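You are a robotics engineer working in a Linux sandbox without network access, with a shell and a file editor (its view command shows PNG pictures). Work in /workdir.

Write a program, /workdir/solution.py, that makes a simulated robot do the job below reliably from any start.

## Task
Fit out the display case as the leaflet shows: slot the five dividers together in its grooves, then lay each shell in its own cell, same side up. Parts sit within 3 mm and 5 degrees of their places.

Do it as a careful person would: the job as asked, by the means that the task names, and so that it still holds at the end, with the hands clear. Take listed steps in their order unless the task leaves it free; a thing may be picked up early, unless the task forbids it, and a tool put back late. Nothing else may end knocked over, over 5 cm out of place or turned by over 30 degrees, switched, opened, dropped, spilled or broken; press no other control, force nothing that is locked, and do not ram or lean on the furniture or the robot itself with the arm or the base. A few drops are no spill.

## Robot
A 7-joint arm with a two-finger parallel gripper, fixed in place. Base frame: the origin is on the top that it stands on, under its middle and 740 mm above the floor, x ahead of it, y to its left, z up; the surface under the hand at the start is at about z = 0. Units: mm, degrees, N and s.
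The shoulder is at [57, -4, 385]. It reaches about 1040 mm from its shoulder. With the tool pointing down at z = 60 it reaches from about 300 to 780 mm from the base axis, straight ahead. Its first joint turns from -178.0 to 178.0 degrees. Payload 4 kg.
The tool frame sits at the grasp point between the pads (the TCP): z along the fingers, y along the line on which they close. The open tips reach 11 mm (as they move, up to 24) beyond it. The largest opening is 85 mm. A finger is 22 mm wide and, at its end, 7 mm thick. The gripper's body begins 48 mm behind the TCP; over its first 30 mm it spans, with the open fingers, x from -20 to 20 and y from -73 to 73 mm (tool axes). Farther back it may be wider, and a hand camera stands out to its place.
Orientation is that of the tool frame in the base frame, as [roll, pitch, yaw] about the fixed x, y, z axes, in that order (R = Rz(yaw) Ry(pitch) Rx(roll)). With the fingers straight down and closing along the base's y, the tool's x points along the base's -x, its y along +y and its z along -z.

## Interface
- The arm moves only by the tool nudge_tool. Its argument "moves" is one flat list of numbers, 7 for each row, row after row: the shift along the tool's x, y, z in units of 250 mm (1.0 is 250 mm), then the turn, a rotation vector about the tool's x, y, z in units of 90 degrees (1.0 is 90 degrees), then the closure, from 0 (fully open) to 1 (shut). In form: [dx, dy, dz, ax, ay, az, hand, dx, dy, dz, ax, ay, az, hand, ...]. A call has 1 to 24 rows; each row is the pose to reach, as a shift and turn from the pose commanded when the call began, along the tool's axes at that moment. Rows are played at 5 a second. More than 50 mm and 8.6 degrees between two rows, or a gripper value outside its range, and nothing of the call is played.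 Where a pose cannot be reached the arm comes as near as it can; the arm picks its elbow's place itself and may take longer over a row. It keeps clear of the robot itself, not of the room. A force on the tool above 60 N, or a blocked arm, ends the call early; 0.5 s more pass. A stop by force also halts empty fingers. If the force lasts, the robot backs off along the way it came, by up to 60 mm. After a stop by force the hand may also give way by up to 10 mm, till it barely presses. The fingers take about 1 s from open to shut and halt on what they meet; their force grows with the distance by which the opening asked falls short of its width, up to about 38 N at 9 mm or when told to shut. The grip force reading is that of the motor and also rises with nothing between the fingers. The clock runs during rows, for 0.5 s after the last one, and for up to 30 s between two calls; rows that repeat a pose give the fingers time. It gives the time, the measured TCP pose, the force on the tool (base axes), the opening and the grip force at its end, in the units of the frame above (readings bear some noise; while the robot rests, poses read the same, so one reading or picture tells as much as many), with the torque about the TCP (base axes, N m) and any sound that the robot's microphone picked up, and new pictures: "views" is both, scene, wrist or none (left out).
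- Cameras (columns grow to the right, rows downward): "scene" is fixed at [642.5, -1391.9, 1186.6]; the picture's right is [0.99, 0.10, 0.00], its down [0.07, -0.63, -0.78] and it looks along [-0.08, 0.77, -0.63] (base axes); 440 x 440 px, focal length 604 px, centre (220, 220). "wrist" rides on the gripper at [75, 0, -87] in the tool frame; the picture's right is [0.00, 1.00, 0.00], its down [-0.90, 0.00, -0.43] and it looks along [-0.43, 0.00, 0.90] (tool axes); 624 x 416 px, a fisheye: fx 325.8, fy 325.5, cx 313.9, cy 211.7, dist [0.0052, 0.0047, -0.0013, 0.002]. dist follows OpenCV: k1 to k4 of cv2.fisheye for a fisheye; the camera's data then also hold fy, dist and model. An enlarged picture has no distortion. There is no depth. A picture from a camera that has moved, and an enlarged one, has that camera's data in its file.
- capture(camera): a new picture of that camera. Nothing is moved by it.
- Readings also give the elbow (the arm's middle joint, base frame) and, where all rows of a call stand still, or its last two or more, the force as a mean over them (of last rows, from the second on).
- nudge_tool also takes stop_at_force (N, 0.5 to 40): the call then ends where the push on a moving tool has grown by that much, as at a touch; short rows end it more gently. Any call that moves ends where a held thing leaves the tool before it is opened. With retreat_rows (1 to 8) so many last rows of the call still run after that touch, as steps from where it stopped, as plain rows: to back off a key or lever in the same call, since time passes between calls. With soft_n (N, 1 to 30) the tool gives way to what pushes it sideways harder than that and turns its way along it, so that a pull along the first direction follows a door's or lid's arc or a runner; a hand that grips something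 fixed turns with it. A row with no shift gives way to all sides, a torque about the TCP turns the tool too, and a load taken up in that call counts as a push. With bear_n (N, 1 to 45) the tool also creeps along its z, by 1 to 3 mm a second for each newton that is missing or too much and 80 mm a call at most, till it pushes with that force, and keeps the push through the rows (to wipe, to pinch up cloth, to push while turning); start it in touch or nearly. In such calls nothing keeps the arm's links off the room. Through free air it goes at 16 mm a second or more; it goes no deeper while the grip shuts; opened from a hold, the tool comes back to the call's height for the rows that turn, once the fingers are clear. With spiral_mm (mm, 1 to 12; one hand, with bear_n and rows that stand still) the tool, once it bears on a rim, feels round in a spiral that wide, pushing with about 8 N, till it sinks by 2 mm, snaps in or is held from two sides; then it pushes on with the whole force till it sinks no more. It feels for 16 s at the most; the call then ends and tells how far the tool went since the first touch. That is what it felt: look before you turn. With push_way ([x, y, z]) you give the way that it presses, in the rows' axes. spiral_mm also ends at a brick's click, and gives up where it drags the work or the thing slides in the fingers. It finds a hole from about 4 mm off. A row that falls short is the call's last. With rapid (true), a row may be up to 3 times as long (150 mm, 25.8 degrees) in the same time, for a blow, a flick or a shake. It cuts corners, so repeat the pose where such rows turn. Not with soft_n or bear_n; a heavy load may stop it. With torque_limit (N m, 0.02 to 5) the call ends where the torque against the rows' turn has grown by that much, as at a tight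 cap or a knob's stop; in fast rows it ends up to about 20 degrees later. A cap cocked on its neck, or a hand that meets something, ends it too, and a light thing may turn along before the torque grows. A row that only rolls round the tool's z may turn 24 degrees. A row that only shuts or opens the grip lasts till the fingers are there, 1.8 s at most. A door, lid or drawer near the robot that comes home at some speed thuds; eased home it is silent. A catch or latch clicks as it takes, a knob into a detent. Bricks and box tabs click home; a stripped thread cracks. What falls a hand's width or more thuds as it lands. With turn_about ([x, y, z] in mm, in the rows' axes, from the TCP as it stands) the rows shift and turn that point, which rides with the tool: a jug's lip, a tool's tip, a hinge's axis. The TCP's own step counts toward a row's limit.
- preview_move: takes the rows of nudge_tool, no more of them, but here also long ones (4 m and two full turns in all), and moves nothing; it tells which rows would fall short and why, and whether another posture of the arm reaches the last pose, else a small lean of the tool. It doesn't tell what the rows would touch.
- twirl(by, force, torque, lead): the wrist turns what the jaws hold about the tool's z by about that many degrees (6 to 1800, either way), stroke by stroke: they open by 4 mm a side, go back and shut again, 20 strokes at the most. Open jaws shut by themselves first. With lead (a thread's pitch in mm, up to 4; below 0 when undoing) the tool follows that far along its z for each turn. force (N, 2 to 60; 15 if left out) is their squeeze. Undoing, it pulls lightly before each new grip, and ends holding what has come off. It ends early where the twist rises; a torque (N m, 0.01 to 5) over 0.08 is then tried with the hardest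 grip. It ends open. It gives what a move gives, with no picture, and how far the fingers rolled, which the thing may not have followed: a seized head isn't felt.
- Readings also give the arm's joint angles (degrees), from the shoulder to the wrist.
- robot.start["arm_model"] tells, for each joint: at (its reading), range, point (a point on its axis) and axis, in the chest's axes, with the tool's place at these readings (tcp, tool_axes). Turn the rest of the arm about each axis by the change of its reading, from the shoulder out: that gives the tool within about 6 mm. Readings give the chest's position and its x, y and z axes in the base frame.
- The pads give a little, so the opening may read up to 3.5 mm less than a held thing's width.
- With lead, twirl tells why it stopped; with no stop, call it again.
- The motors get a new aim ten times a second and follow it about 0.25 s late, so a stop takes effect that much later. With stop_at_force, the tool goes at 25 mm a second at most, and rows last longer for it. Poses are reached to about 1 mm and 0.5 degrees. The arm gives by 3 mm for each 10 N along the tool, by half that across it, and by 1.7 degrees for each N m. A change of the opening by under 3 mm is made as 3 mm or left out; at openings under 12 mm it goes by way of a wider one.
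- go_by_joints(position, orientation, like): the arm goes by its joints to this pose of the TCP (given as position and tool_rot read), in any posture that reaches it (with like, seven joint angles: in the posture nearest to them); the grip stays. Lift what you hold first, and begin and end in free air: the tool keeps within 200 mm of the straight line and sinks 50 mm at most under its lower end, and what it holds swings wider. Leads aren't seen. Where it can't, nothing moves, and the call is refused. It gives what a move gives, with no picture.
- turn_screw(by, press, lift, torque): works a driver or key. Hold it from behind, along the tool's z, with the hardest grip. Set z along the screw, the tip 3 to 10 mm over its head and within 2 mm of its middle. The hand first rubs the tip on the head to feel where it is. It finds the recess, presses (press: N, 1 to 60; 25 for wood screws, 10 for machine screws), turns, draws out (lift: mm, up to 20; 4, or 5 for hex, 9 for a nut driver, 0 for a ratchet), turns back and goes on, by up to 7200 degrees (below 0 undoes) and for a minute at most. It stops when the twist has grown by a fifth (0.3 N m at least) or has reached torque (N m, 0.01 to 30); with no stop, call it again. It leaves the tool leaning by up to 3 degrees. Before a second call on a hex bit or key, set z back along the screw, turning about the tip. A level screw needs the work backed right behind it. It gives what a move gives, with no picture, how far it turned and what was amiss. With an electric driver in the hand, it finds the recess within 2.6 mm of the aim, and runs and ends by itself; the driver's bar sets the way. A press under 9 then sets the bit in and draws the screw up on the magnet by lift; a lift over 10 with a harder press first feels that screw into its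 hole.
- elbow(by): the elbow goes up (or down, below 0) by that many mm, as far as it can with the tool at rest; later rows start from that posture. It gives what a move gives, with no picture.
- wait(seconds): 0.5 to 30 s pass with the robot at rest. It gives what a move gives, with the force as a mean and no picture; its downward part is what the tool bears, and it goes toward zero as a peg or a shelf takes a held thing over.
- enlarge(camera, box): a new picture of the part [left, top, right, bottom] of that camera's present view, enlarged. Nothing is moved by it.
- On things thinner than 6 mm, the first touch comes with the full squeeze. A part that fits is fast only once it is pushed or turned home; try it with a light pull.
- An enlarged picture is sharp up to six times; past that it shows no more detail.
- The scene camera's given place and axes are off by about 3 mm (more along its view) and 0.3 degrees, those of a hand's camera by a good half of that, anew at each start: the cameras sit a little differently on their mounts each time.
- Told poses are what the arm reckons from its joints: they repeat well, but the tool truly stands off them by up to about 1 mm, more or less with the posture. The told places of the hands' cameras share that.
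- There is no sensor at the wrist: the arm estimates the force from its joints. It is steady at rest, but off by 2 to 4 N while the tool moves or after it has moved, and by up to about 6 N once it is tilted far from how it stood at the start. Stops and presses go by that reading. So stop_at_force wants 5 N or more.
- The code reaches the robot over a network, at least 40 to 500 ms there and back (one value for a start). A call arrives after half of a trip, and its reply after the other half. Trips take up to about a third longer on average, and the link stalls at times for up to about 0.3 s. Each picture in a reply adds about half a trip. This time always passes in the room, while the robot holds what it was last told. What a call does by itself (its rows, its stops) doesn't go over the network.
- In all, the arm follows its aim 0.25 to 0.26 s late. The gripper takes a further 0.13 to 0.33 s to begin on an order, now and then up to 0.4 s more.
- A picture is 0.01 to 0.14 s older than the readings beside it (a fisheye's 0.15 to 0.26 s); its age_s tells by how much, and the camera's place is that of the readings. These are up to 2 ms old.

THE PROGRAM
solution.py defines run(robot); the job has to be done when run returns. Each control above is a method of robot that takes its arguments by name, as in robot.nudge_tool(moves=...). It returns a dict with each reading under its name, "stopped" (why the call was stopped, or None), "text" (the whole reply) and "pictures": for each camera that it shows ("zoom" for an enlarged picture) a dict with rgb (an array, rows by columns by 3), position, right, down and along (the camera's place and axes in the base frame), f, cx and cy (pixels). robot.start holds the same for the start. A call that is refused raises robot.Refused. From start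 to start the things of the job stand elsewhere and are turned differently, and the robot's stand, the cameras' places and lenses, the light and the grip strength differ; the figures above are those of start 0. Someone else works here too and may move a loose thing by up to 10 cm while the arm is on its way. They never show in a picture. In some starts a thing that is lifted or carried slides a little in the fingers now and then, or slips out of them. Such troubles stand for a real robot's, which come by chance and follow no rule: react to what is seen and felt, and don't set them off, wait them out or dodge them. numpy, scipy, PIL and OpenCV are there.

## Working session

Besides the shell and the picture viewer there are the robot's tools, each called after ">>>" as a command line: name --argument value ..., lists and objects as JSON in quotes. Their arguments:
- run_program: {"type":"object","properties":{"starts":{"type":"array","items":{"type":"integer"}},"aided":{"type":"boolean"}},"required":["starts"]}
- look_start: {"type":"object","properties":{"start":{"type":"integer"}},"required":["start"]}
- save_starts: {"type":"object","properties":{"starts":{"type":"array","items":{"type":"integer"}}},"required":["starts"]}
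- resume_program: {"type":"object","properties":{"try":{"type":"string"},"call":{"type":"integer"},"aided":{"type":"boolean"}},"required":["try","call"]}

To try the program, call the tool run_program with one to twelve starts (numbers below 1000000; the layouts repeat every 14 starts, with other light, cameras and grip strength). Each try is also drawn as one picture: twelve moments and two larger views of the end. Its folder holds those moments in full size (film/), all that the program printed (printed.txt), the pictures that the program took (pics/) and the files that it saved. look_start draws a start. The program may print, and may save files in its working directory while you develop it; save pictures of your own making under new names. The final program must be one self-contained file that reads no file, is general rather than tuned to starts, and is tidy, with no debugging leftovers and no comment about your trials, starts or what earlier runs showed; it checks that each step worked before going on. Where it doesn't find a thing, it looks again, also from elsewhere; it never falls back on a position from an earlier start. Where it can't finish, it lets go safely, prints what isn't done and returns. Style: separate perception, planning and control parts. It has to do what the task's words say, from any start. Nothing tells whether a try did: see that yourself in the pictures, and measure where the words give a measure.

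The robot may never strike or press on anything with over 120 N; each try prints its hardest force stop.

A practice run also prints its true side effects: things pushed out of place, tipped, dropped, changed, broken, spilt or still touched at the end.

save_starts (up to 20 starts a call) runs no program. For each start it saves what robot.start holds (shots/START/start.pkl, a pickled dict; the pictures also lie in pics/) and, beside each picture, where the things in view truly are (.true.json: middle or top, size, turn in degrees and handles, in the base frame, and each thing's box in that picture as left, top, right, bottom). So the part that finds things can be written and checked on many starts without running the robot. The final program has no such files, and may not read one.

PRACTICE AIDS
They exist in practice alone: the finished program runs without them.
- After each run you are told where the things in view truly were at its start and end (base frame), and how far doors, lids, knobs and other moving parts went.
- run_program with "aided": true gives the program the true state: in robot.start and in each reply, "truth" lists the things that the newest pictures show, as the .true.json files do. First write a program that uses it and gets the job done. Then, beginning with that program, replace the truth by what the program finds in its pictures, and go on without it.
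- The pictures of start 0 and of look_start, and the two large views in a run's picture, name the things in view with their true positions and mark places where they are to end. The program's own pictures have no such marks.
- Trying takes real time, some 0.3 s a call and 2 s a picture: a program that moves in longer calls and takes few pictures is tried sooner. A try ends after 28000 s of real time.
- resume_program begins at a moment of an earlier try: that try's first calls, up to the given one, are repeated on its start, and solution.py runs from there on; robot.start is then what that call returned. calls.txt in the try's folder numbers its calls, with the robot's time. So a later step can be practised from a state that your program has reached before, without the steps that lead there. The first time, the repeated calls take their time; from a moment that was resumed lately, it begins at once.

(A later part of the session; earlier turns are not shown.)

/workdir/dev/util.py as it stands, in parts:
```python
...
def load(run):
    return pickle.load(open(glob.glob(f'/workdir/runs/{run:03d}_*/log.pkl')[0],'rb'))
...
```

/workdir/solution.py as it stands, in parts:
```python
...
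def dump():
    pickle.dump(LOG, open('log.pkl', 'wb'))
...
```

View /workdir/pics/m.png

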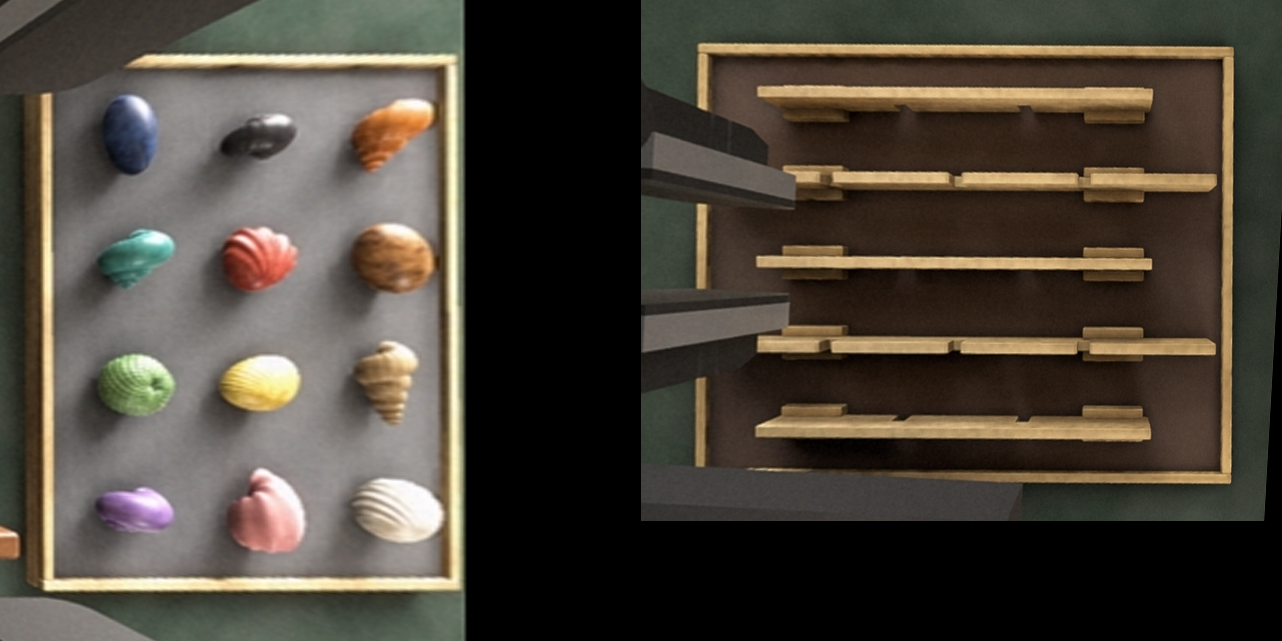

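```bash
cd /workdir/src; cat > 10_head.py <<'E'
"""Fits out the shell display case: two long dividers, three short ones, then twelve shells.

Units are mm, degrees and N. A hand's "heading" is the compass direction of its -x axis (the
hand camera rides on the opposite side); "lean" tips the wrist toward the heading.
"""
import copy
from dataclasses import dataclass

import cv2
import numpy as np
from scipy.ndimage import gaussian_filter1d
from scipy.optimize import least_squares
from scipy.spatial.transform import Rotation

# ---------------------------------------------------------------------------------------------
# The parts and the leaflet's plan
# ---------------------------------------------------------------------------------------------

# Case frame: origin in the middle of the inside, u along the long walls, v away from the knob.
CASE_INSIDE = (119.5, 89.0)
CASE_OUTSIDE = (131.5, 101.0)
CASE_FLOOR = 9.5
CASE_RIM = 26.3
FRONT_PANEL = (135.5, -113.0, 40.0)
GROOVE_WIDTH = 6.2
CELL_PITCH = 61.0

DIVIDER_THICKNESS = 5.0
DIVIDER_HEIGHT = 22.0
LONG, SHORT = 247.0, 186.0

RACK_SIZE = (268.0, 217.0)
RACK_SLOTS = ((-80.0, SHORT), (-40.0, LONG), (0.0, SHORT), (40.0, LONG), (80.0, SHORT))
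TRAY_SIZE = (207.0, 268.0)
TRAY_FLOOR = 8.0
TRAY_RIM = 12.0

# The hand, in tool axes.
CAMERA_OFFSET = np.array([75.0, 0.0, -87.0])
CAMERA_PITCH = 25.5
FULL_OPENING = 85.2
PAD_WIDTH = 22.0
PAD_THICKNESS = 7.0


# ---------------------------------------------------------------------------------------------
# Geometry
# ---------------------------------------------------------------------------------------------

UP = np.array([0.0, 0.0, 1.0])


def wrap(angle, period=360.0):
    return (angle + period / 2) % period - period / 2


def turn(axis, angle):
    return Rotation.from_euler(axis, angle, degrees=True).as_matrix()


def direction(angle):
    return np.array([np.cos(np.radians(angle)), np.sin(np.radians(angle)), 0.0])


def bearing(vector):
    return float(np.degrees(np.arctan2(vector[1], vector[0])))


def tip_depth(opening):
    """How far the fingertips reach beyond the TCP at this opening."""
    return np.sqrt(57.13 ** 2 - (opening / 2 - 4.93) ** 2) - 32.04


class Pose:
    """A rigid frame: `at` is its origin and the columns of `axes` are its axes."""

    def __init__(self, at, axes=np.eye(3)):
        self.at = np.array(at, float)
        self.axes = np.array(axes, float)

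    @staticmethod
    def flat(x, y, yaw, z=0.0):
        return Pose([x, y, z], turn("z", yaw))

    @staticmethod
    def hand(at, heading, lean=0.0):
        return Pose(at, turn("z", heading) @ turn("y", lean) @ np.diag([-1.0, 1.0, -1.0]))

    @property
    def yaw(self):
        return bearing(self.axes[:, 0])

    @property
    def heading(self):
        return bearing(self.axes[:, 1]) - 90.0

    def __mul__(self, other):
        return Pose(self.world(other.at), self.axes @ other.axes)

    def inverse(self):
        return Pose(-self.at @ self.axes, self.axes.T)

    def world(self, points):
        return np.asarray(points, float) @ self.axes.T + self.at

    def local(self, points):
        return (np.asarray(points, float) - self.at) @ self.axes

    def shifted(self, shift):
        return Pose(self.at + shift, self.axes)

    def raised(self, height):
        return self.shifted(height * UP)

    def swung(self, angle, pivot):
        """This frame turned about the vertical through `pivot`."""
        spin = turn("z", angle)
        return Pose(spin @ (self.at - pivot) + pivot, spin @ self.axes)

E
cat > 20_view.py <<'E'

# ---------------------------------------------------------------------------------------------
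# Perception: pictures
# ---------------------------------------------------------------------------------------------

class View:
    """A picture with its camera. `hand` and `opening` tell where the fingers hide things."""

    def __init__(self, picture, hand=None, opening=FULL_OPENING):
        self.rgb = np.asarray(picture["rgb"], np.float32)
        self.focal = np.array([picture["f"], picture.get("fy", picture["f"])], float)
        self.centre = np.array([picture["cx"], picture["cy"]], float)
        self.fisheye = np.array(picture["dist"], float) if picture.get("model") == "fisheye" else None
        axes = np.array([picture[name] for name in ("right", "down", "along")], float).T
        self.told = Pose(picture["position"], Rotation.from_matrix(axes).as_matrix())
        self.camera = self.told
        self.hand = hand
        self.opening = opening

    def remounted(self, mount):
        """The same picture, with its camera shifted and tilted by the six numbers of `mount`."""
        view = copy.copy(self)
        view.camera = self.told * Pose(mount[:3], Rotation.from_rotvec(mount[3:], degrees=True).as_matrix())
        return view

    def pixels(self, points):
        local = self.camera.local(points)
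        if self.fisheye is None:
            plane = local[..., :2] / np.maximum(local[..., 2:], 1e-3)
        else:
            radius = np.linalg.norm(local[..., :2], axis=-1, keepdims=True) + 1e-9
            angle = np.arctan2(radius, local[..., 2:])
            plane = local[..., :2] / radius * angle * np.polyval([*self.fisheye[::-1], 1.0], angle ** 2)
        return plane * self.focal + self.centre

    def sample(self, points):
        """Colours seen toward a two-dimensional array of points."""
        pixels = np.clip(self.pixels(points), -9.0, 9999.0).astype(np.float32)
        return cv2.remap(self.rgb, pixels[..., 0], pixels[..., 1], cv2.INTER_CUBIC,
                         borderMode=cv2.BORDER_REPLICATE).clip(0.0, 255.0)

    def sees(self, points, held=False):
        """Which points lie inside the picture and are not hidden by the hand."""
        pixels = self.pixels(points)
        inside = np.all((pixels > 2) & (pixels < np.array(self.rgb.shape[1::-1]) - 3), axis=-1)
        if self.hand is None:
            return inside
        rays = self.hand.local(points) - CAMERA_OFFSET
        tip, half = tip_depth(self.opening), self.opening / 2
        for x in (12.0, 0.0, -12.0):
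            crossing = CAMERA_OFFSET + rays * ((x - CAMERA_OFFSET[0]) / np.minimum(rays[..., :1], -1e-3))
            side, depth = np.abs(crossing[..., 1]), crossing[..., 2]
            outer = half + np.where(depth > tip - 32.0, 18.0, 75.0)
            inside &= ~(((depth < tip + 4.0) & (side > half - 2.5) & (side < outer)) | (depth < -38.0))
        if held:
            inside &= np.abs(rays[..., 1]) > 0.07 * np.linalg.norm(rays, axis=-1)
        return inside

    def footprint(self, points):
        """Size of one pixel at these points."""
        return np.linalg.norm(np.asarray(points) - self.camera.at, axis=-1) / self.focal[0]

    def plan(self, frame, half_size, pitch):
        """The picture redrawn on the plane of `frame`, rows along its v: points, colours, validity."""
        steps = [np.arange(-round(half / pitch), round(half / pitch) + 1) * pitch for half in half_size]
        u, v = np.meshgrid(*steps)
        points = frame.world(np.dstack([u, v, np.zeros_like(u)]))
        return points, self.sample(points), self.sees(points)


def tones(rgb):
    """Redness, blueness and brightness on a log scale, where a change of light is an offset."""
    logs = np.log(np.asarray(rgb, np.float32) + 8.0)
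    return np.stack([logs[..., 0] - logs[..., 1], logs[..., 2] - logs[..., 1], logs.mean(-1)], -1)

E
cat > 22_coarse.py <<'E'

# ---------------------------------------------------------------------------------------------
# Perception: finding the case, the rack and the tray
# ---------------------------------------------------------------------------------------------

# Tones against those of the table's felt.
DARK_WOOD, LIGHT_WOOD = (0.55, -0.25, 0.15), (0.40, -0.30, 0.70)
LINING, RACK_BASE, TRAY_BASE = (0.20, 0.03, 0.65), (0.35, -0.05, -0.40), (0.17, 0.13, 0.22)
TONE_WEIGHTS = np.array([1.0, 0.7, 0.3], np.float32)


@dataclass(frozen=True)
class Fixture:
    """How a thing looks from above: rectangles (u, v, size along u, size along v, tones)."""
    name: str
    height: float
    period: float
    patches: tuple

    def painted(self, pitch):
        half = [round((max(abs(p[i]) + p[i + 2] / 2 for p in self.patches) + 10.0) / pitch) for i in (0, 1)]
        u, v = np.meshgrid(*[np.arange(-n, n + 1) * pitch for n in half])
        picture = np.zeros(u.shape + (3,), np.float32)
        for mid_u, mid_v, size_u, size_v, tone in self.patches:
            cover = (np.clip((size_u / 2 - np.abs(u - mid_u)) / pitch + 0.5, 0, 1)
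                     * np.clip((size_v / 2 - np.abs(v - mid_v)) / pitch + 0.5, 0, 1))[..., None]
            picture += (cover * (tone - picture)).astype(np.float32)
        return picture


CASE = Fixture("case", 20.0, 360.0, (
    (0, 0, 2 * CASE_OUTSIDE[0], 2 * CASE_OUTSIDE[1], DARK_WOOD),
    (0, FRONT_PANEL[1] + 6, 2 * FRONT_PANEL[0], 12, DARK_WOOD),
    (0, 0, 2 * CASE_INSIDE[0], 2 * CASE_INSIDE[1], LINING)))
RACK = Fixture("rack", 15.0, 180.0, (
    (0, 0, *RACK_SIZE, LIGHT_WOOD),
    (0, 0, RACK_SIZE[0] - 10, RACK_SIZE[1] - 10, RACK_BASE),
    *((0, offset, length, 8, LIGHT_WOOD) for offset, length in RACK_SLOTS)))
TRAY = Fixture("tray", 10.0, 180.0, (
    (0, 0, *TRAY_SIZE, LIGHT_WOOD),
    (0, 0, TRAY_SIZE[0] - 10, TRAY_SIZE[1] - 10, TRAY_BASE)))


def felt_tones(picture, valid):
    """Tones of the felt: the greener half of what is seen."""
    seen = picture[valid]
    return np.median(seen[seen[:, 0] <= np.median(seen[:, 0])], axis=0)


def match_fixture(view, fixture, centre, span, yaws, pitch):
    """Best match of the fixture within `span` of `centre`: its correlation and its frame."""
    model = cv2.GaussianBlur(fixture.painted(pitch), (0, 0), 1.0) * TONE_WEIGHTS
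    half_model = np.array(model.shape[1::-1]) // 2
    radius = span + np.hypot(*half_model) * pitch
    points, colours, valid = view.plan(Pose([*centre[:2], fixture.height]), (radius, radius), pitch)
    if valid.sum() < 100:
        return 0.0, Pose.flat(*centre[:2], 0.0)
    picture = tones(colours)
    picture = np.clip(picture - felt_tones(picture, valid), -1.0, 1.0) * valid[..., None]
    picture = cv2.GaussianBlur(picture.astype(np.float32), (0, 0), 1.0) * TONE_WEIGHTS
    middle, size = picture.shape[0] // 2, 2 * (half_model + int(span / pitch)) + 1
    best = (-1.0, None)
    for yaw in yaws:
        spin = turn("z", yaw)[:2, :2]
        warp = np.column_stack([spin, middle - spin @ (size // 2)])
        turned = cv2.warpAffine(picture, warp, tuple(map(int, size)), flags=cv2.INTER_LINEAR | cv2.WARP_INVERSE_MAP)
        _, score, _, place = cv2.minMaxLoc(cv2.matchTemplate(turned, model, cv2.TM_CCOEFF_NORMED))
        if score > best[0]:
            at = centre[:2] + spin @ (place + half_model - size // 2) * pitch
            best = (score, Pose.flat(*at, yaw))
    return best


def find_fixture(view, fixture, centre, span):
    """Searches coarsely over all turns, then finely about the best one and its reverse."""
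    _, rough = match_fixture(view, fixture, np.asarray(centre), span, np.arange(0.0, 180.0, 4.0), 6.0)
    yaws = [rough.yaw + flip + d for flip in np.arange(0.0, fixture.period, 180.0) for d in np.arange(-4.0, 4.1)]
    return match_fixture(view, fixture, rough.at, 20.0, yaws, 2.0)

E
cat > /workdir/dev/build.py <<'E'
import glob,sys
src=''.join(open(f).read() for f in sorted(glob.glob('/workdir/src/[0-9]*.py')))
open('/workdir/dev/prog.py','w').write(src)
if len(sys.argv)>1:
    extra=''.join(open(f'/workdir/dev/{a}.py').read() for a in sys.argv[1:] if a!='clean')
    open('/workdir/solution.py','w').write(src.rstrip('\n')+'\n'+extra)
E
cd ../dev; python3 build.py; cat > t_coarse.py <<'E'
from prog import *
import pickle,json,time
for s in list(range(28))+[34,41,48,55]:
    st=pickle.load(open(f'/workdir/shots/{s}/start.pkl','rb')); T=json.load(open(f'/workdir/shots/{s}/pics/000_scene.true.json'))['things']
    c=T[0]; d=[t for t in T if 'divider' in t['name']]; dc=np.mean([t['centre'] for t in d],0)
    sc=[t for t in T if 'scallop' in t['name']][0]; tc=np.array(sc['centre'])+direction(sc['yaw']-74+90)*-31
    v=View(st['pictures']['scene']); t0=time.time(); out=''
    for fx,cen,yaw in ((CASE,np.array(c['centre'])+15.5*direction(c['yaw']+90),c['yaw']),(RACK,dc,d[0]['yaw']),(TRAY,tc,sc['yaw']-74)):
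        sc_,f=find_fixture(v,fx,[300,0],650)
        out+=f' | {fx.name} {sc_:.2f} {(f.at-cen)[0]:5.0f} {(f.at-cen)[1]:5.0f} {wrap(f.yaw-yaw,fx.period):4.0f}'
    print(s,out,round(time.time()-t0,1))
E
python3 t_coarse.py
```

```text
0  | case 0.64    -5    -5    0 | rack 0.40     1     9   -1 | tray 0.33    -4     3    0 1.3
1  | case 0.68     2    -2    0 | rack 0.42     1    15   -1 | tray 0.34    -3     4    0 1.2
2  | case 0.67     2    -4   -1 | rack 0.41    -8     4   -2 | tray 0.38    -4    -2    0 1.2
3  | case 0.76     1    -3   -1 | rack 0.59     3     1    0 | tray 0.38    -0     1    0 1.2
4  | case 0.68     1   -11   -1 | rack 0.43     8    -5   -1 | tray 0.43    -3    -4    0 1.2
5  | case 0.61    -2     7   -1 | rack 0.43    -4    33   -2 | tray 0.28    -3    13    0 1.2
6  | case 0.67     8    -6    0 | rack 0.34    20     9   -1 | tray 0.36     0     0    0 1.2
7  | case 0.58    -2    -1   -2 | rack 0.35   223  -518  -19 | tray 0.25   -12     2    2 1.3
8  | case 0.65    -1    -5   -1 | rack 0.37   -14    23   -1 | tray 0.35    -6     1    0 1.2
9  | case 0.73    -4    -6   -1 | rack 0.53    -2    -3   -1 | tray 0.44    -8    -2    0 1.2
10  | case 0.79     6    -6   -1 | rack 0.66    12    -9    0 | tray 0.47     3    -1    0 1.2
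11  | case 0.72    -1     5   -1 | rack 0.48     3    16   -1 | tray 0.36    -0     7    0 1.2
12  | case 0.77     1    -5   -1 | rack 0.65     2    -5   -1 | tray 0.44    -3    -4    0 1.2
13  | case 0.69    23   -10   -1 | rack 0.45    16    -3   -2 | tray 0.42    12    -6    0 1.2
14  | case 0.57    18   -30   -2 | rack 0.37     3    -1   -3 | tray 0.04  -537  -148   85 1.3
15  | case 0.78    -4     6   -1 | rack 0.51     2    13    0 | tray 0.42    -4     8    0 1.2
16  | case 0.67     8    12   -1 | rack 0.36   -43  -488   -5 | tray 0.35     0    14    0 1.2
17  | case 0.67    -2    -9   -1 | rack 0.45     5    -2   -1 | tray 0.40    -1    -0    0 1.2
18  | case 0.63     2   -16   -1 | rack 0.47    -3    -5   -2 | tray 0.34    -6    -7    0 1.2
19  | case 0.71     3    -5   -1 | rack 0.62     3     2   -1 | tray 0.38     0    -1    0 1.2
20  | case 0.76     8   -10    0 | rack 0.43    12    -4    0 | tray 0.45     4    -6    0 1.2
21  | case 0.65     8   -10   -2 | rack 0.35    -6     5   -2 | tray 0.35     0    -5    0 1.2
22  | case 0.76    -1     0   -1 | rack 0.50     5     6   -2 | tray 0.42    -4     3    0 1.2
23  | case 0.63     1    -5   -2 | rack 0.43    -2    16    0 | tray 0.29    -1    -0    0 1.2
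24  | case 0.65     5    -5   -1 | rack 0.45  -301  -406    2 | tray 0.30     1     3    0 1.2
25  | case 0.75     5     2   -1 | rack 0.54    11     4   -1 | tray 0.39     4     3    0 1.2
26  | case 0.68    -2     1   -0 | rack 0.06  -113  -816  -16 | tray 0.40    -4     6    0 1.2
27  | case 0.71    -5    -5    0 | rack 0.26   224  -458   25 | tray 0.35    -2     2    0 1.2
34  | case 0.68    15     1    0 | rack 0.37  -332    91  -11 | tray 0.34     4     3    0 1.2
41  | case 0.71    13    -3    0 | rack 0.42     7     6   -2 | tray 0.45     2     2    0 1.2
48  | case 0.64     5    -6   -1 | rack 0.33    16    11   -1 | tray 0.39     0    -4    0 1.2
55  | case 0.62    -3     2   -1 | rack 0.15   367  -607  -31 | tray 0.29    -8    10    1 1.2
```

```bash
cd /workdir/src; cat > 24_edges.py <<'E'

# ---------------------------------------------------------------------------------------------
# Perception: fitting edges
# ---------------------------------------------------------------------------------------------

LEAVING_DARK_WOOD = (-1.0, 1.0, 0.0)
LEAVING_LIGHT_WOOD = (-1.0, -0.3, 1.0)
DARKENING = (-0.5, -0.5, 0.0)
MOUNT_SPREAD = np.array([1.7, 1.7, 2.5, 0.2, 0.2, 0.2])


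def edge(start, end, normal, contrast, spacing=6.0):
    """Rows of samples along a level edge: point, normal, colour weights and half a sample's length."""
    start, end = np.array(start, float), np.array(end, float)
    length = np.linalg.norm(end - start)
    count = max(1, round(length / spacing))
    points = start + (np.arange(count)[:, None] + 0.5) / count * (end - start)
    return np.hstack([points, np.tile([*normal, 0.0, *contrast, 0.4 * length / count], (count, 1))])


class Trace:
    """Where a view shows the edge samples of a thing expected at `frame`."""

    def __init__(self, view, frame, samples, reach, held=False):
        points, normals = frame.world(samples[:, :3]), samples[:, 3:6] @ frame.axes.T
        margin = min(reach, 3.0) * normals
        seen = view.sees(points + margin, held) & view.sees(points - margin, held)
        self.view, self.sought = view, samples[seen]
        self.samples, self.rays, self.pixel = np.zeros((0, 10)), np.zeros((0, 3)), np.zeros(0)
        if seen.any():
            self._search(frame, points[seen], normals[seen], reach)

    def _search(self, frame, points, normals, reach):
        pixel = self.view.footprint(points)
        step = max(np.median(pixel) / 2, 0.1)
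        count = int(reach / step) + 1
        across = np.arange(-count - 6, count + 7) * step
        along = np.cross(frame.axes[:, 2], normals) * self.sought[:, 9:]
        lines = points[:, None] + across[:, None] * normals[:, None]
        colours = np.mean([self.view.sample(lines + t * along[:, None]) for t in np.linspace(-1, 1, 7)], axis=0)
        signal = np.einsum("nkc,nc->nk", colours, self.sought[:, 6:9])
        slope = gaussian_filter1d(signal, 2.0, axis=1, order=1)[:, 6:-6]
        rows, best = np.arange(len(points)), slope[:, 1:-1].argmax(1) + 1
        before, peak, after = (slope[rows, best + d] for d in (-1, 0, 1))
        clear = (peak > 0.6) & (peak >= before) & (peak >= after)
        offset = (best - count + 0.5 * (after - before) / np.maximum(2 * peak - before - after, 1e-6)) * step
        found = points + offset[:, None] * normals
        self.samples, self.pixel = self.sought[clear], np.maximum(pixel[clear], 0.25)
        self.rays = self.view.camera.local(found[clear])

    def misfit(self, frame, camera=None):
        """Distance of each traced point from its edge, in pixels, were the thing at `frame`."""
        camera = frame.inverse() * (camera or self.view.camera)
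        rays = self.rays @ camera.axes.T
        hits = camera.at + rays * ((self.samples[:, 2] - camera.at[2]) / rays[:, 2])[:, None]
        return np.sum((hits - self.samples[:, :3]) * self.samples[:, 3:6], axis=1) / self.pixel

    def support(self, frame, pixels=1.5):
        """Share of the visible samples that agree with `frame`."""
        return np.sum(np.abs(self.misfit(frame)) < pixels) / max(len(self.sought), 1)


def solve(misfit, spread, start=None):
    """Robust least squares for parameters that scatter about zero by `spread`."""
    spread = np.asarray(spread, float)
    values = np.zeros(len(spread)) if start is None else np.array(start, float)
    for _ in range(10):
        errors = misfit(values)
        if len(errors) == 0:
            break
        slopes = np.column_stack([(misfit(values + 1e-3 * unit) - errors) / 1e-3 for unit in np.eye(len(values))])
        weights = 1.0 / (1.0 + (errors / max(1.0, 3.0 * np.median(np.abs(errors)))) ** 2) ** 2
        normal = slopes.T @ (slopes * weights[:, None]) + np.diag(spread ** -2)
        values -= np.linalg.solve(normal, slopes.T @ (weights * errors) + values / spread ** 2)
    return values


def case_edges(eye):
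    """Outlines of the case's walls as a camera at `eye` (case frame) sees them."""
    (in_u, in_v), (out_u, out_v) = CASE_INSIDE, CASE_OUTSIDE
    rows = []
    for side in (-1, 1):
        z = CASE_RIM if side * eye[0] < out_u else 0.0
        rows.append(edge((side * out_u, -95, z), (side * out_u, 95, z), (side, 0), LEAVING_DARK_WOOD))
        z = CASE_FLOOR if side * eye[0] < in_u else CASE_RIM
        rows.append(edge((side * in_u, -80, z), (side * in_u, 80, z), (-side, 0), LEAVING_DARK_WOOD))
        z = CASE_FLOOR if side * eye[1] < in_v else CASE_RIM
        rows.append(edge((-110, side * in_v, z), (110, side * in_v, z), (0, -side), LEAVING_DARK_WOOD))
    z = CASE_RIM if eye[1] < out_v else 0.0
    rows.append(edge((-125, out_v, z), (125, out_v, z), (0, 1), LEAVING_DARK_WOOD))
    _, front, top = FRONT_PANEL
    z = top if eye[1] > front else 0.0
    rows.append(edge((-125, front, z), (125, front, z), (0, -1), LEAVING_DARK_WOOD))
    return np.vstack(rows)


def trace_case(view, case, reach, held=False):
    return Trace(view, case, case_edges(case.local(view.camera.at)), reach, held)


def fit_case(view, case, doubt, held=False):
    """Refines a case frame that may be off by `doubt`; gives the frame and its support."""
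    values = np.zeros(3)
    for reach in [r for r in (12.0, 6.0, 3.0) if r <= 3.0 * doubt] + [1.5, 1.5]:
        trace = trace_case(view, case * Pose.flat(*values), reach, held)
        values = solve(lambda v: trace.misfit(case * Pose.flat(*v)), [doubt, doubt, doubt / 2], values)
    case = case * Pose.flat(*values)
    return case, trace.support(case) * min(1.0, len(trace.sought) / 60)


def fit_mount(views, case):
    """How the hand camera sits on its mount, from views of the case under different headings."""
    def cameras(values):
        slips = values[9:].reshape(-1, 3)
        return [view.remounted(values[3:9]).camera.shifted(slip) for view, slip in zip(views, slips)]

    def misfit(values):
        frame = case * Pose.flat(*values[:3])
        return np.concatenate([trace.misfit(frame, camera) for trace, camera in zip(traces, cameras(values))])

    spread = np.concatenate([[5.0, 5.0, 2.0], MOUNT_SPREAD, np.full(3 * len(views), 0.3)])
    values = np.zeros(len(spread))
    for reach in (7.0, 3.0, 2.0):
        traces = [trace_case(view.remounted(values[3:9]), case * Pose.flat(*values[:3]), reach) for view in views]
        values = solve(misfit, spread, values)
    print('mount', values.round(2), np.median(np.abs(misfit(values))).round(2))  #D
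    return values[3:9], case * Pose.flat(*values[:3])

E
cat > 50_arm.py <<'E'

# ---------------------------------------------------------------------------------------------
# Control: the arm
# ---------------------------------------------------------------------------------------------

ROWS_PER_CALL = 24
ROW_TURN = 8.0
FIRST_JOINT_AXIS = np.array([60.0, 0.0, 0.0])


class Failure(Exception):
    """A step did not work out."""


def between(start, goal, swing, stride):
    """Poses from `start` to `goal`, a row apart; the hand turns about the vertical by `swing`."""
    rest = Rotation.from_matrix(turn("z", -swing) @ goal.axes @ start.axes.T).as_rotvec(degrees=True)
    shift = goal.at - start.at
    count = max(1, int(np.ceil(max(np.linalg.norm(shift) / stride, np.hypot(swing, np.linalg.norm(rest)) / ROW_TURN))))
    return [Pose(start.at + t * shift,
                 turn("z", t * swing) @ Rotation.from_rotvec(t * rest, degrees=True).as_matrix() @ start.axes)
            for t in np.arange(1, count + 1) / count]


class Arm:
    """Moves the hand through poses and takes pictures. `aim` is the commanded pose, `pose` the measured."""

    def __init__(self, robot):
        self.robot = robot
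        self.mount = np.zeros(6)
        self._read(robot.start)
        self.aim = self.pose
        self.closure = float(np.clip(1.0 - self.opening / FULL_OPENING, 0.0, 1.0))

    def _read(self, reply):
        self.pose = Pose(reply["position"], turn("xyz", reply["tool_rot"]))
        self.opening = reply["gripper_width"]
        self.force = np.array(reply["wrist_force"], float)
        self.joints = np.array(reply["joint angles"], float)
        self.elbow_height = reply["elbow"][2]

    def _rows(self, poses):
        rows = []
        for pose in poses:
            step = self.aim.inverse() * pose
            rows += [*step.at / 250.0, *Rotation.from_matrix(step.axes).as_rotvec(degrees=True) / 90.0, self.closure]
        return [float(number) for number in rows]

    def follow(self, poses, **options):
        """Plays the poses as rows; False if a touch or the arm's reach ended them early."""
        for first in range(0, len(poses), ROWS_PER_CALL):
            part = poses[first:first + ROWS_PER_CALL]
            reply = self.robot.nudge_tool(moves=self._rows(part), views="none", **options)
            self._read(reply)
            if reply["stopped"] or "out of reach" in reply["text"]:
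                print('  STOP', reply['stopped'], reply['text'][:300] if not reply['stopped'] else '', self.pose.at, part[-1].at.round(1))  #D
                self.aim = self.pose
                return False
            self.aim = part[-1]
        return True

    def line(self, goal, stride=45.0, **options):
        return self.follow(between(self.aim, goal, wrap(goal.heading - self.aim.heading), stride), **options)

    def route(self, goals, stride=45.0):
        """Poses through the goals, turning the way that keeps the last joint within its range."""
        poses, last, wrist = [], self.aim, self.joints[6]
        for goal in goals:
            wrist -= wrap(bearing(goal.at - FIRST_JOINT_AXIS) - bearing(last.at - FIRST_JOINT_AXIS))
            swing = wrap(goal.heading - last.heading)
            if abs(wrist + swing) > 180.0 and abs(swing) > 20.0:
                swing -= 360.0 * np.sign(wrist + swing)
            poses += between(last, goal, swing, stride)
            last, wrist = goal, wrist + swing
        return poses

    def can_reach(self, goals):
        poses = self.route(goals)
        every = int(np.ceil(len(poses) / ROWS_PER_CALL))
        try:
            reply = self.robot.preview_move(moves=self._rows(poses[::-1][::every][::-1]))
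        except self.robot.Refused:
            return False
        return "every row is in reach" in reply["text"]

    def travel(self, goals, stride=45.0):
        """Goes through free air by way of the goals."""
        if not self.follow(self.route(goals, stride)):
            raise Failure("the arm stopped on its way")
        if np.linalg.norm(self.pose.at - self.aim.at) > 1.5:
            print('  resync', (self.pose.at - self.aim.at).round(1))  #D
            self.aim = self.pose

    def open_to(self, opening):
        self.closure = float(np.clip(1.0 - opening / FULL_OPENING, 0.0, 1.0))
        self.follow([self.aim] * 3)

    def look(self):
        reply = self.robot.capture(camera="wrist")
        return View(reply["pictures"]["wrist"], self.pose, self.opening).remounted(self.mount)

    def look_closer(self, view, point, radius):
        """An enlarged picture of what lies within `radius` of `point` in the present view."""
        middle, half = view.pixels(point), radius / view.footprint(point)
        size = np.array(view.rgb.shape[1::-1])
        box = np.concatenate([np.clip(middle - half, 0, size - 20), np.clip(middle + half, 20, size)])
        reply = self.robot.enlarge(camera="wrist", box=[int(side) for side in box])
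        return View(reply["pictures"]["zoom"], self.pose, self.opening).remounted(self.mount)

    def look_from_room(self):
        return View(self.robot.capture(camera="scene")["pictures"]["scene"])

E
cat > /workdir/dev/build.py <<'E'
import glob,sys
src=''.join(open(f).read() for f in sorted(glob.glob('/workdir/src/[0-9]*.py')))
open('/workdir/dev/prog.py','w').write(src)
if len(sys.argv)>1:
    if sys.argv[1]=='clean': src=''.join(l for l in src.splitlines(True) if not l.rstrip().endswith('#D'))
    extra=''.join(open(f'/workdir/dev/{a}.py').read() for a in sys.argv[1:] if a!='clean')
    open('/workdir/solution.py','w').write(src.rstrip('\n')+'\n'+extra)
E
cat > /workdir/dev/harness.py <<'E'


import pickle, sys, traceback
_run = run
class _Rec:
    def __init__(s, robot):
        s._r = robot; s.start = robot.start; s.Refused = robot.Refused; s.log = [('start', {}, robot.start)]; s.t = 0
    def __getattr__(s, name):
        f = getattr(s._r, name)
        def g(**k):
            try: r = f(**k)
            except s.Refused as e:
                s.log.append((name, k, str(e))); raise
            s.log.append((name, k, r)); s.t = r.get('time_s', s.t); return r
        return g
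class _Out:
    def __init__(s, rec): s.f = open('out.txt', 'w'); s.rec = rec; s.new = True
    def write(s, t):
        if s.new: s.f.write(f'[{len(s.rec.log)-1} {s.rec.t:.0f}s] ')
        s.f.write(t); s.new = t.endswith('\n'); s.f.flush()
    def flush(s): pass
def run(robot):
    rec = _Rec(robot); old = sys.stdout; sys.stdout = _Out(rec); np.set_printoptions(suppress=True, linewidth=200)
    try: _run(rec)
    except Exception: print(traceback.format_exc())
    finally:
        sys.stdout = old; pickle.dump(rec.log, open('log.pkl', 'wb'))
    print(''.join(open('out.txt').readlines()[-2:])[-300:])
E
cat > /workdir/dev/x1.py <<'E'


def camera_over(point, height, heading, lean=CAMERA_PITCH):
    hand = Pose.hand([0, 0, 0], heading, lean)
    return hand.shifted(np.array([point[0], point[1], height]) - hand.world(CAMERA_OFFSET))

def run(robot):
    arm = Arm(robot)
    score, case = find_fixture(View(robot.start['pictures']['scene']), CASE, [300, 0], 650)
    print(score, case.at, case.yaw, arm.joints)
    arm.line(arm.aim.raised(max(0, 360 - arm.aim.at[2])))
    arm.travel([camera_over(case.world([0, -40, 0]), 470, case.yaw - 90)])
    v = arm.look(); print(arm.joints, arm.elbow_height)
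    score, case = find_fixture(v, CASE, case.at, 80); print(score, case.at, case.yaw)
    case, sup = fit_case(v, case, 4); print(sup, case.at, case.yaw)
    s, rack = find_fixture(v, RACK, case.at, 500); print('rack', s, rack.at, rack.yaw)
    s, tray = find_fixture(v, TRAY, case.at, 500); print('tray', s, tray.at, tray.yaw)
    views = []
    for h, lean, z in ((-90, 25, 130), (-90, 0, 170), (180, 0, 170), (90, 0, 170), (180, 25, 170), (-90, 0, 170)):
        arm.travel([Pose.hand(case.at + z * UP, case.yaw + h, lean)]); arm.follow([arm.aim])
        views.append(arm.look()); print(h, arm.joints, arm.elbow_height, (arm.pose.at - arm.aim.at).round(2))
    arm.mount, case = fit_mount(views, case); print(case.at, case.yaw)
    yaw = case.yaw + wrap(rack.yaw - case.yaw, 180); rack = Pose.flat(*rack.at[:2], yaw)
    g = camera_over(rack.at, 330, yaw)
    for d in (0, 30, 60, 90):
        if arm.can_reach([g.shifted(d * direction(yaw))]): break
    print('d', d)
    arm.travel([arm.aim.raised(50), g.shifted(d * direction(yaw))]); arm.open_to(20); v = arm.look()
    s, rack = find_fixture(v, RACK, rack.at, 40); print('rack', s, rack.at, rack.yaw, arm.joints, arm.elbow_height)
    yaw = case.yaw + wrap(rack.yaw - case.yaw, 180); rack = Pose.flat(*rack.at[:2], yaw)
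    g = Pose.hand(rack.world([-20, 40, 20]), yaw, 25) * Pose([0, 0, -25])
    arm.travel([g.raised(90)]); arm.look(); arm.travel([g.raised(30)]); arm.look()
    # fine control test
    rng = np.random.default_rng(1)
    for k in range(14):
        d = np.array([*rng.normal(0, .3, 2), 0]); a = rng.normal(0, .15)
        before = arm.pose; goal = arm.aim.swung(a, arm.aim.at).shifted(d)
        arm.follow([goal.raised(4), goal.raised(4), goal])
        print('cmd', d[:2].round(2), round(a, 2), 'got', (arm.pose.at - before.at).round(2), round(wrap(arm.pose.heading - before.heading), 2), 'err', (arm.pose.at - arm.aim.at).round(2), round(wrap(arm.pose.heading - arm.aim.heading), 2))
    arm.travel([g.raised(150)])
    for t in ((0, 0, -90, 25, 300), (0, 0, -90, 25, 230)):
        g = camera_over(tray.at, t[4], case.yaw + t[2], t[3])
        print('tray view', arm.can_reach([g]))
        arm.travel([g]); v = arm.look(); arm.look_closer(v, tray.at, 140); print(arm.joints, arm.elbow_height)
E
cd ../dev; python3 build.py x1 harness
```

```text
(no output)
```

>>> run_program --starts '[101,104,111]'

```text
start 101: the program ran to its end; ended at 65 s after 52 calls; force stops 0; side effects: none; picture: runs/012_start101/film.png
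truly, at the start (base frame, mm): display case middle [465.0, -59.0, 20.0], turned -45.0 degrees; long divider middle [211.0, 160.0, 19.0], turned -47.0 degrees; long divider middle [270.0, 215.0, 19.0], turned -47.0 degrees; short divider middle [182.0, 133.0, 19.0], turned -47.0 degrees; short divider middle [241.0, 187.0, 19.0], turned -47.0 degrees; short divider middle [299.0, 242.0, 19.0], turned -47.0 degrees; scallop shell middle [697.0, -236.0, 16.0], turned 29.0 degrees; cockle shell middle [655.0, -369.0, 19.0], turned 44.0 degrees; mussel shell middle [696.0, -147.0, 16.0], turned 53.0 degrees; clam shell middle [654.0, -280.0, 16.0], turned 68.0 degrees; whelk shell middle [786.0, -238.0, 18.0], turned 27.0 degrees; snail shell middle [564.0, -279.0, 19.0], turned 20.0 degrees; turret shell middle [699.0, -325.0, 16.0], turned 55.0 degrees; periwinkle shell middle [741.0, -193.0, 18.0], turned 40.0 degrees; urchin shell middle [608.0, -235.0, 18.0], turned 31.0 degrees; tiger cowrie shell middle [743.0, -282.0, 18.0], turned 66.0 degrees
truly, at the end (base frame, mm): display case middle [465.0, -59.0, 20.0], turned -45.0 degrees; long divider middle [211.0, 160.0, 19.0], turned -47.0 degrees; long divider middle [270.0, 215.0, 19.0], turned -47.0 degrees; short divider middle [182.0, 133.0, 19.0], turned -47.0 degrees; short divider middle [299.0, 242.0, 19.0], turned -47.0 degrees; scallop shell middle [697.0, -236.0, 16.0], turned 29.0 degrees; cockle shell middle [655.0, -369.0, 19.0], turned 44.0 degrees; mussel shell middle [696.0, -147.0, 16.0], turned 53.0 degrees; clam shell middle [654.0, -280.0, 16.0], turned 68.0 degrees; whelk shell middle [786.0, -238.0, 18.0], turned 27.0 degrees; snail shell middle [564.0, -279.0, 19.0], turned 20.0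 degrees; turret shell middle [699.0, -325.0, 16.0], turned 55.0 degrees; periwinkle shell middle [741.0, -193.0, 18.0], turned 40.0 degrees; urchin shell middle [608.0, -235.0, 18.0], turned 31.0 degrees; tiger cowrie shell middle [743.0, -282.0, 18.0], turned 66.0 degrees; conch shell middle [610.0, -324.0, 19.0], turned 57.0 degrees
[49 63s] tray view True
[52 65s] [-45.7  63.  -19.8  65.3  -9.4  49.6  87.7] 578.1

start 104: the program ran to its end; ended at 58 s after 52 calls; force stops 0; side effects: none; picture: runs/012_start104/film.png
truly, at the start (base frame, mm): display case middle [376.0, 269.0, 20.0], turned 7.0 degrees; long divider middle [30.0, 261.0, 19.0], turned 2.0 degrees; long divider middle [27.0, 341.0, 19.0], turned 2.0 degrees; short divider middle [32.0, 221.0, 19.0], turned 2.0 degrees; short divider middle [28.0, 301.0, 19.0], turned 2.0 degrees; short divider middle [25.0, 381.0, 19.0], turned 2.0 degrees; scallop shell middle [660.0, 325.0, 16.0], turned 74.0 degrees; cockle shell middle [724.0, 202.0, 19.0], turned 89.0 degrees; mussel shell middle [596.0, 388.0, 16.0], turned 98.0 degrees; clam shell middle [660.0, 264.0, 16.0], turned 113.0 degrees; whelk shell middle [724.0, 387.0, 18.0], turned 72.0 degrees; snail shell middle [596.0, 202.0, 19.0], turned 65.0 degrees; turret shell middle [724.0, 264.0, 16.0], turned 100.0 degrees; periwinkle shell middle [660.0, 388.0, 18.0], turned 85.0 degrees; urchin shell middle [596.0, 264.0, 18.0], turned 76.0 degrees; tiger cowrie shell middle [724.0, 326.0, 18.0], turned 111.0 degrees
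truly, at the end (base frame, mm): display case middle [376.0, 269.0, 20.0], turned 7.0 degrees; long divider middle [30.0, 261.0, 19.0], turned 2.0 degrees; long divider middle [27.0, 341.0, 19.0], turned 2.0 degrees; short divider middle [32.0, 221.0, 19.0], turned 2.0 degrees; short divider middle [28.0, 301.0, 19.0], turned 2.0 degrees; short divider middle [25.0, 381.0, 19.0], turned 2.0 degrees; scallop shell middle [660.0, 325.0, 16.0], turned 74.0 degrees; cockle shell middle [724.0, 202.0, 19.0], turned 89.0 degrees; mussel shell middle [596.0, 388.0, 16.0], turned 98.0 degrees; clam shell middle [660.0, 264.0, 16.0], turned 113.0 degrees; whelk shell middle [724.0, 387.0, 18.0], turned 72.0 degrees; snail shell middle [596.0, 202.0, 19.0], turned 65.0 degrees; turret shell middle [724.0, 264.0, 16.0], turned 100.0 degrees; periwinkle shell middle [660.0, 388.0, 18.0], turned 85.0 degrees; urchin shell middle [596.0, 264.0, 18.0], turned 76.0 degrees; tiger cowrie shell middle [724.0, 326.0, 18.0], turned 111.0 degrees
[49 56s] tray view True
[52 57s] [ 17.2  63.2  11.7  61.3 -41.4  61.2 107.4] 574.0

start 111: the program ran to its end; ended at 37 s after 26 calls; force stops 0; side effects: none; picture: runs/012_start111/film.png
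truly, at the start (base frame, mm): display case middle [370.0, 280.0, 20.0], turned -2.0 degrees; long divider middle [75.0, 257.0, 19.0], turned -1.0 degrees; long divider middle [76.0, 336.0, 19.0], turned -1.0 degrees; short divider middle [74.0, 217.0, 19.0], turned -1.0 degrees; short divider middle [75.0, 296.0, 19.0], turned -1.0 degrees; short divider middle [77.0, 376.0, 19.0], turned -1.0 degrees; scallop shell middle [660.0, 326.0, 16.0], turned 74.0 degrees; cockle shell middle [724.0, 202.0, 19.0], turned 89.0 degrees; mussel shell middle [596.0, 388.0, 16.0], turned 98.0 degrees; clam shell middle [660.0, 264.0, 16.0], turned 113.0 degrees; whelk shell middle [724.0, 388.0, 18.0], turned 72.0 degrees; snail shell middle [596.0, 202.0, 19.0], turned 65.0 degrees; turret shell middle [724.0, 264.0, 16.0], turned 100.0 degrees; periwinkle shell middle [660.0, 388.0, 18.0], turned 85.0 degrees; urchin shell middle [596.0, 264.0, 18.0], turned 76.0 degrees; tiger cowrie shell middle [724.0, 326.0, 18.0], turned 111.0 degrees
truly, at the end (base frame, mm): display case middle [370.0, 280.0, 20.0], turned -2.0 degrees; long divider middle [75.0, 257.0, 19.0], turned -1.0 degrees; long divider middle [76.0, 336.0, 19.0], turned -1.0 degrees; short divider middle [74.0, 217.0, 19.0], turned -1.0 degrees; short divider middle [75.0, 296.0, 19.0], turned -1.0 degrees; short divider middle [77.0, 376.0, 19.0], turned -1.0 degrees; scallop shell middle [660.0, 326.0, 16.0], turned 74.0 degrees; cockle shell middle [724.0, 202.0, 19.0], turned 89.0 degrees; mussel shell middle [596.0, 388.0, 16.0], turned 98.0 degrees; clam shell middle [660.0, 264.0, 16.0], turned 113.0 degrees; whelk shell middle [724.0, 388.0, 18.0], turned 72.0 degrees; snail shell middle [596.0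, 202.0, 19.0], turned 65.0 degrees; turret shell middle [724.0, 264.0, 16.0], turned 100.0 degrees; periwinkle shell middle [660.0, 388.0, 18.0], turned 85.0 degrees; urchin shell middle [596.0, 264.0, 18.0], turned 76.0 degrees; tiger cowrie shell middle [724.0, 326.0, 18.0], turned 111.0 degrees
<run_path>.Failure: the arm stopped on its way
[26 36s]
```

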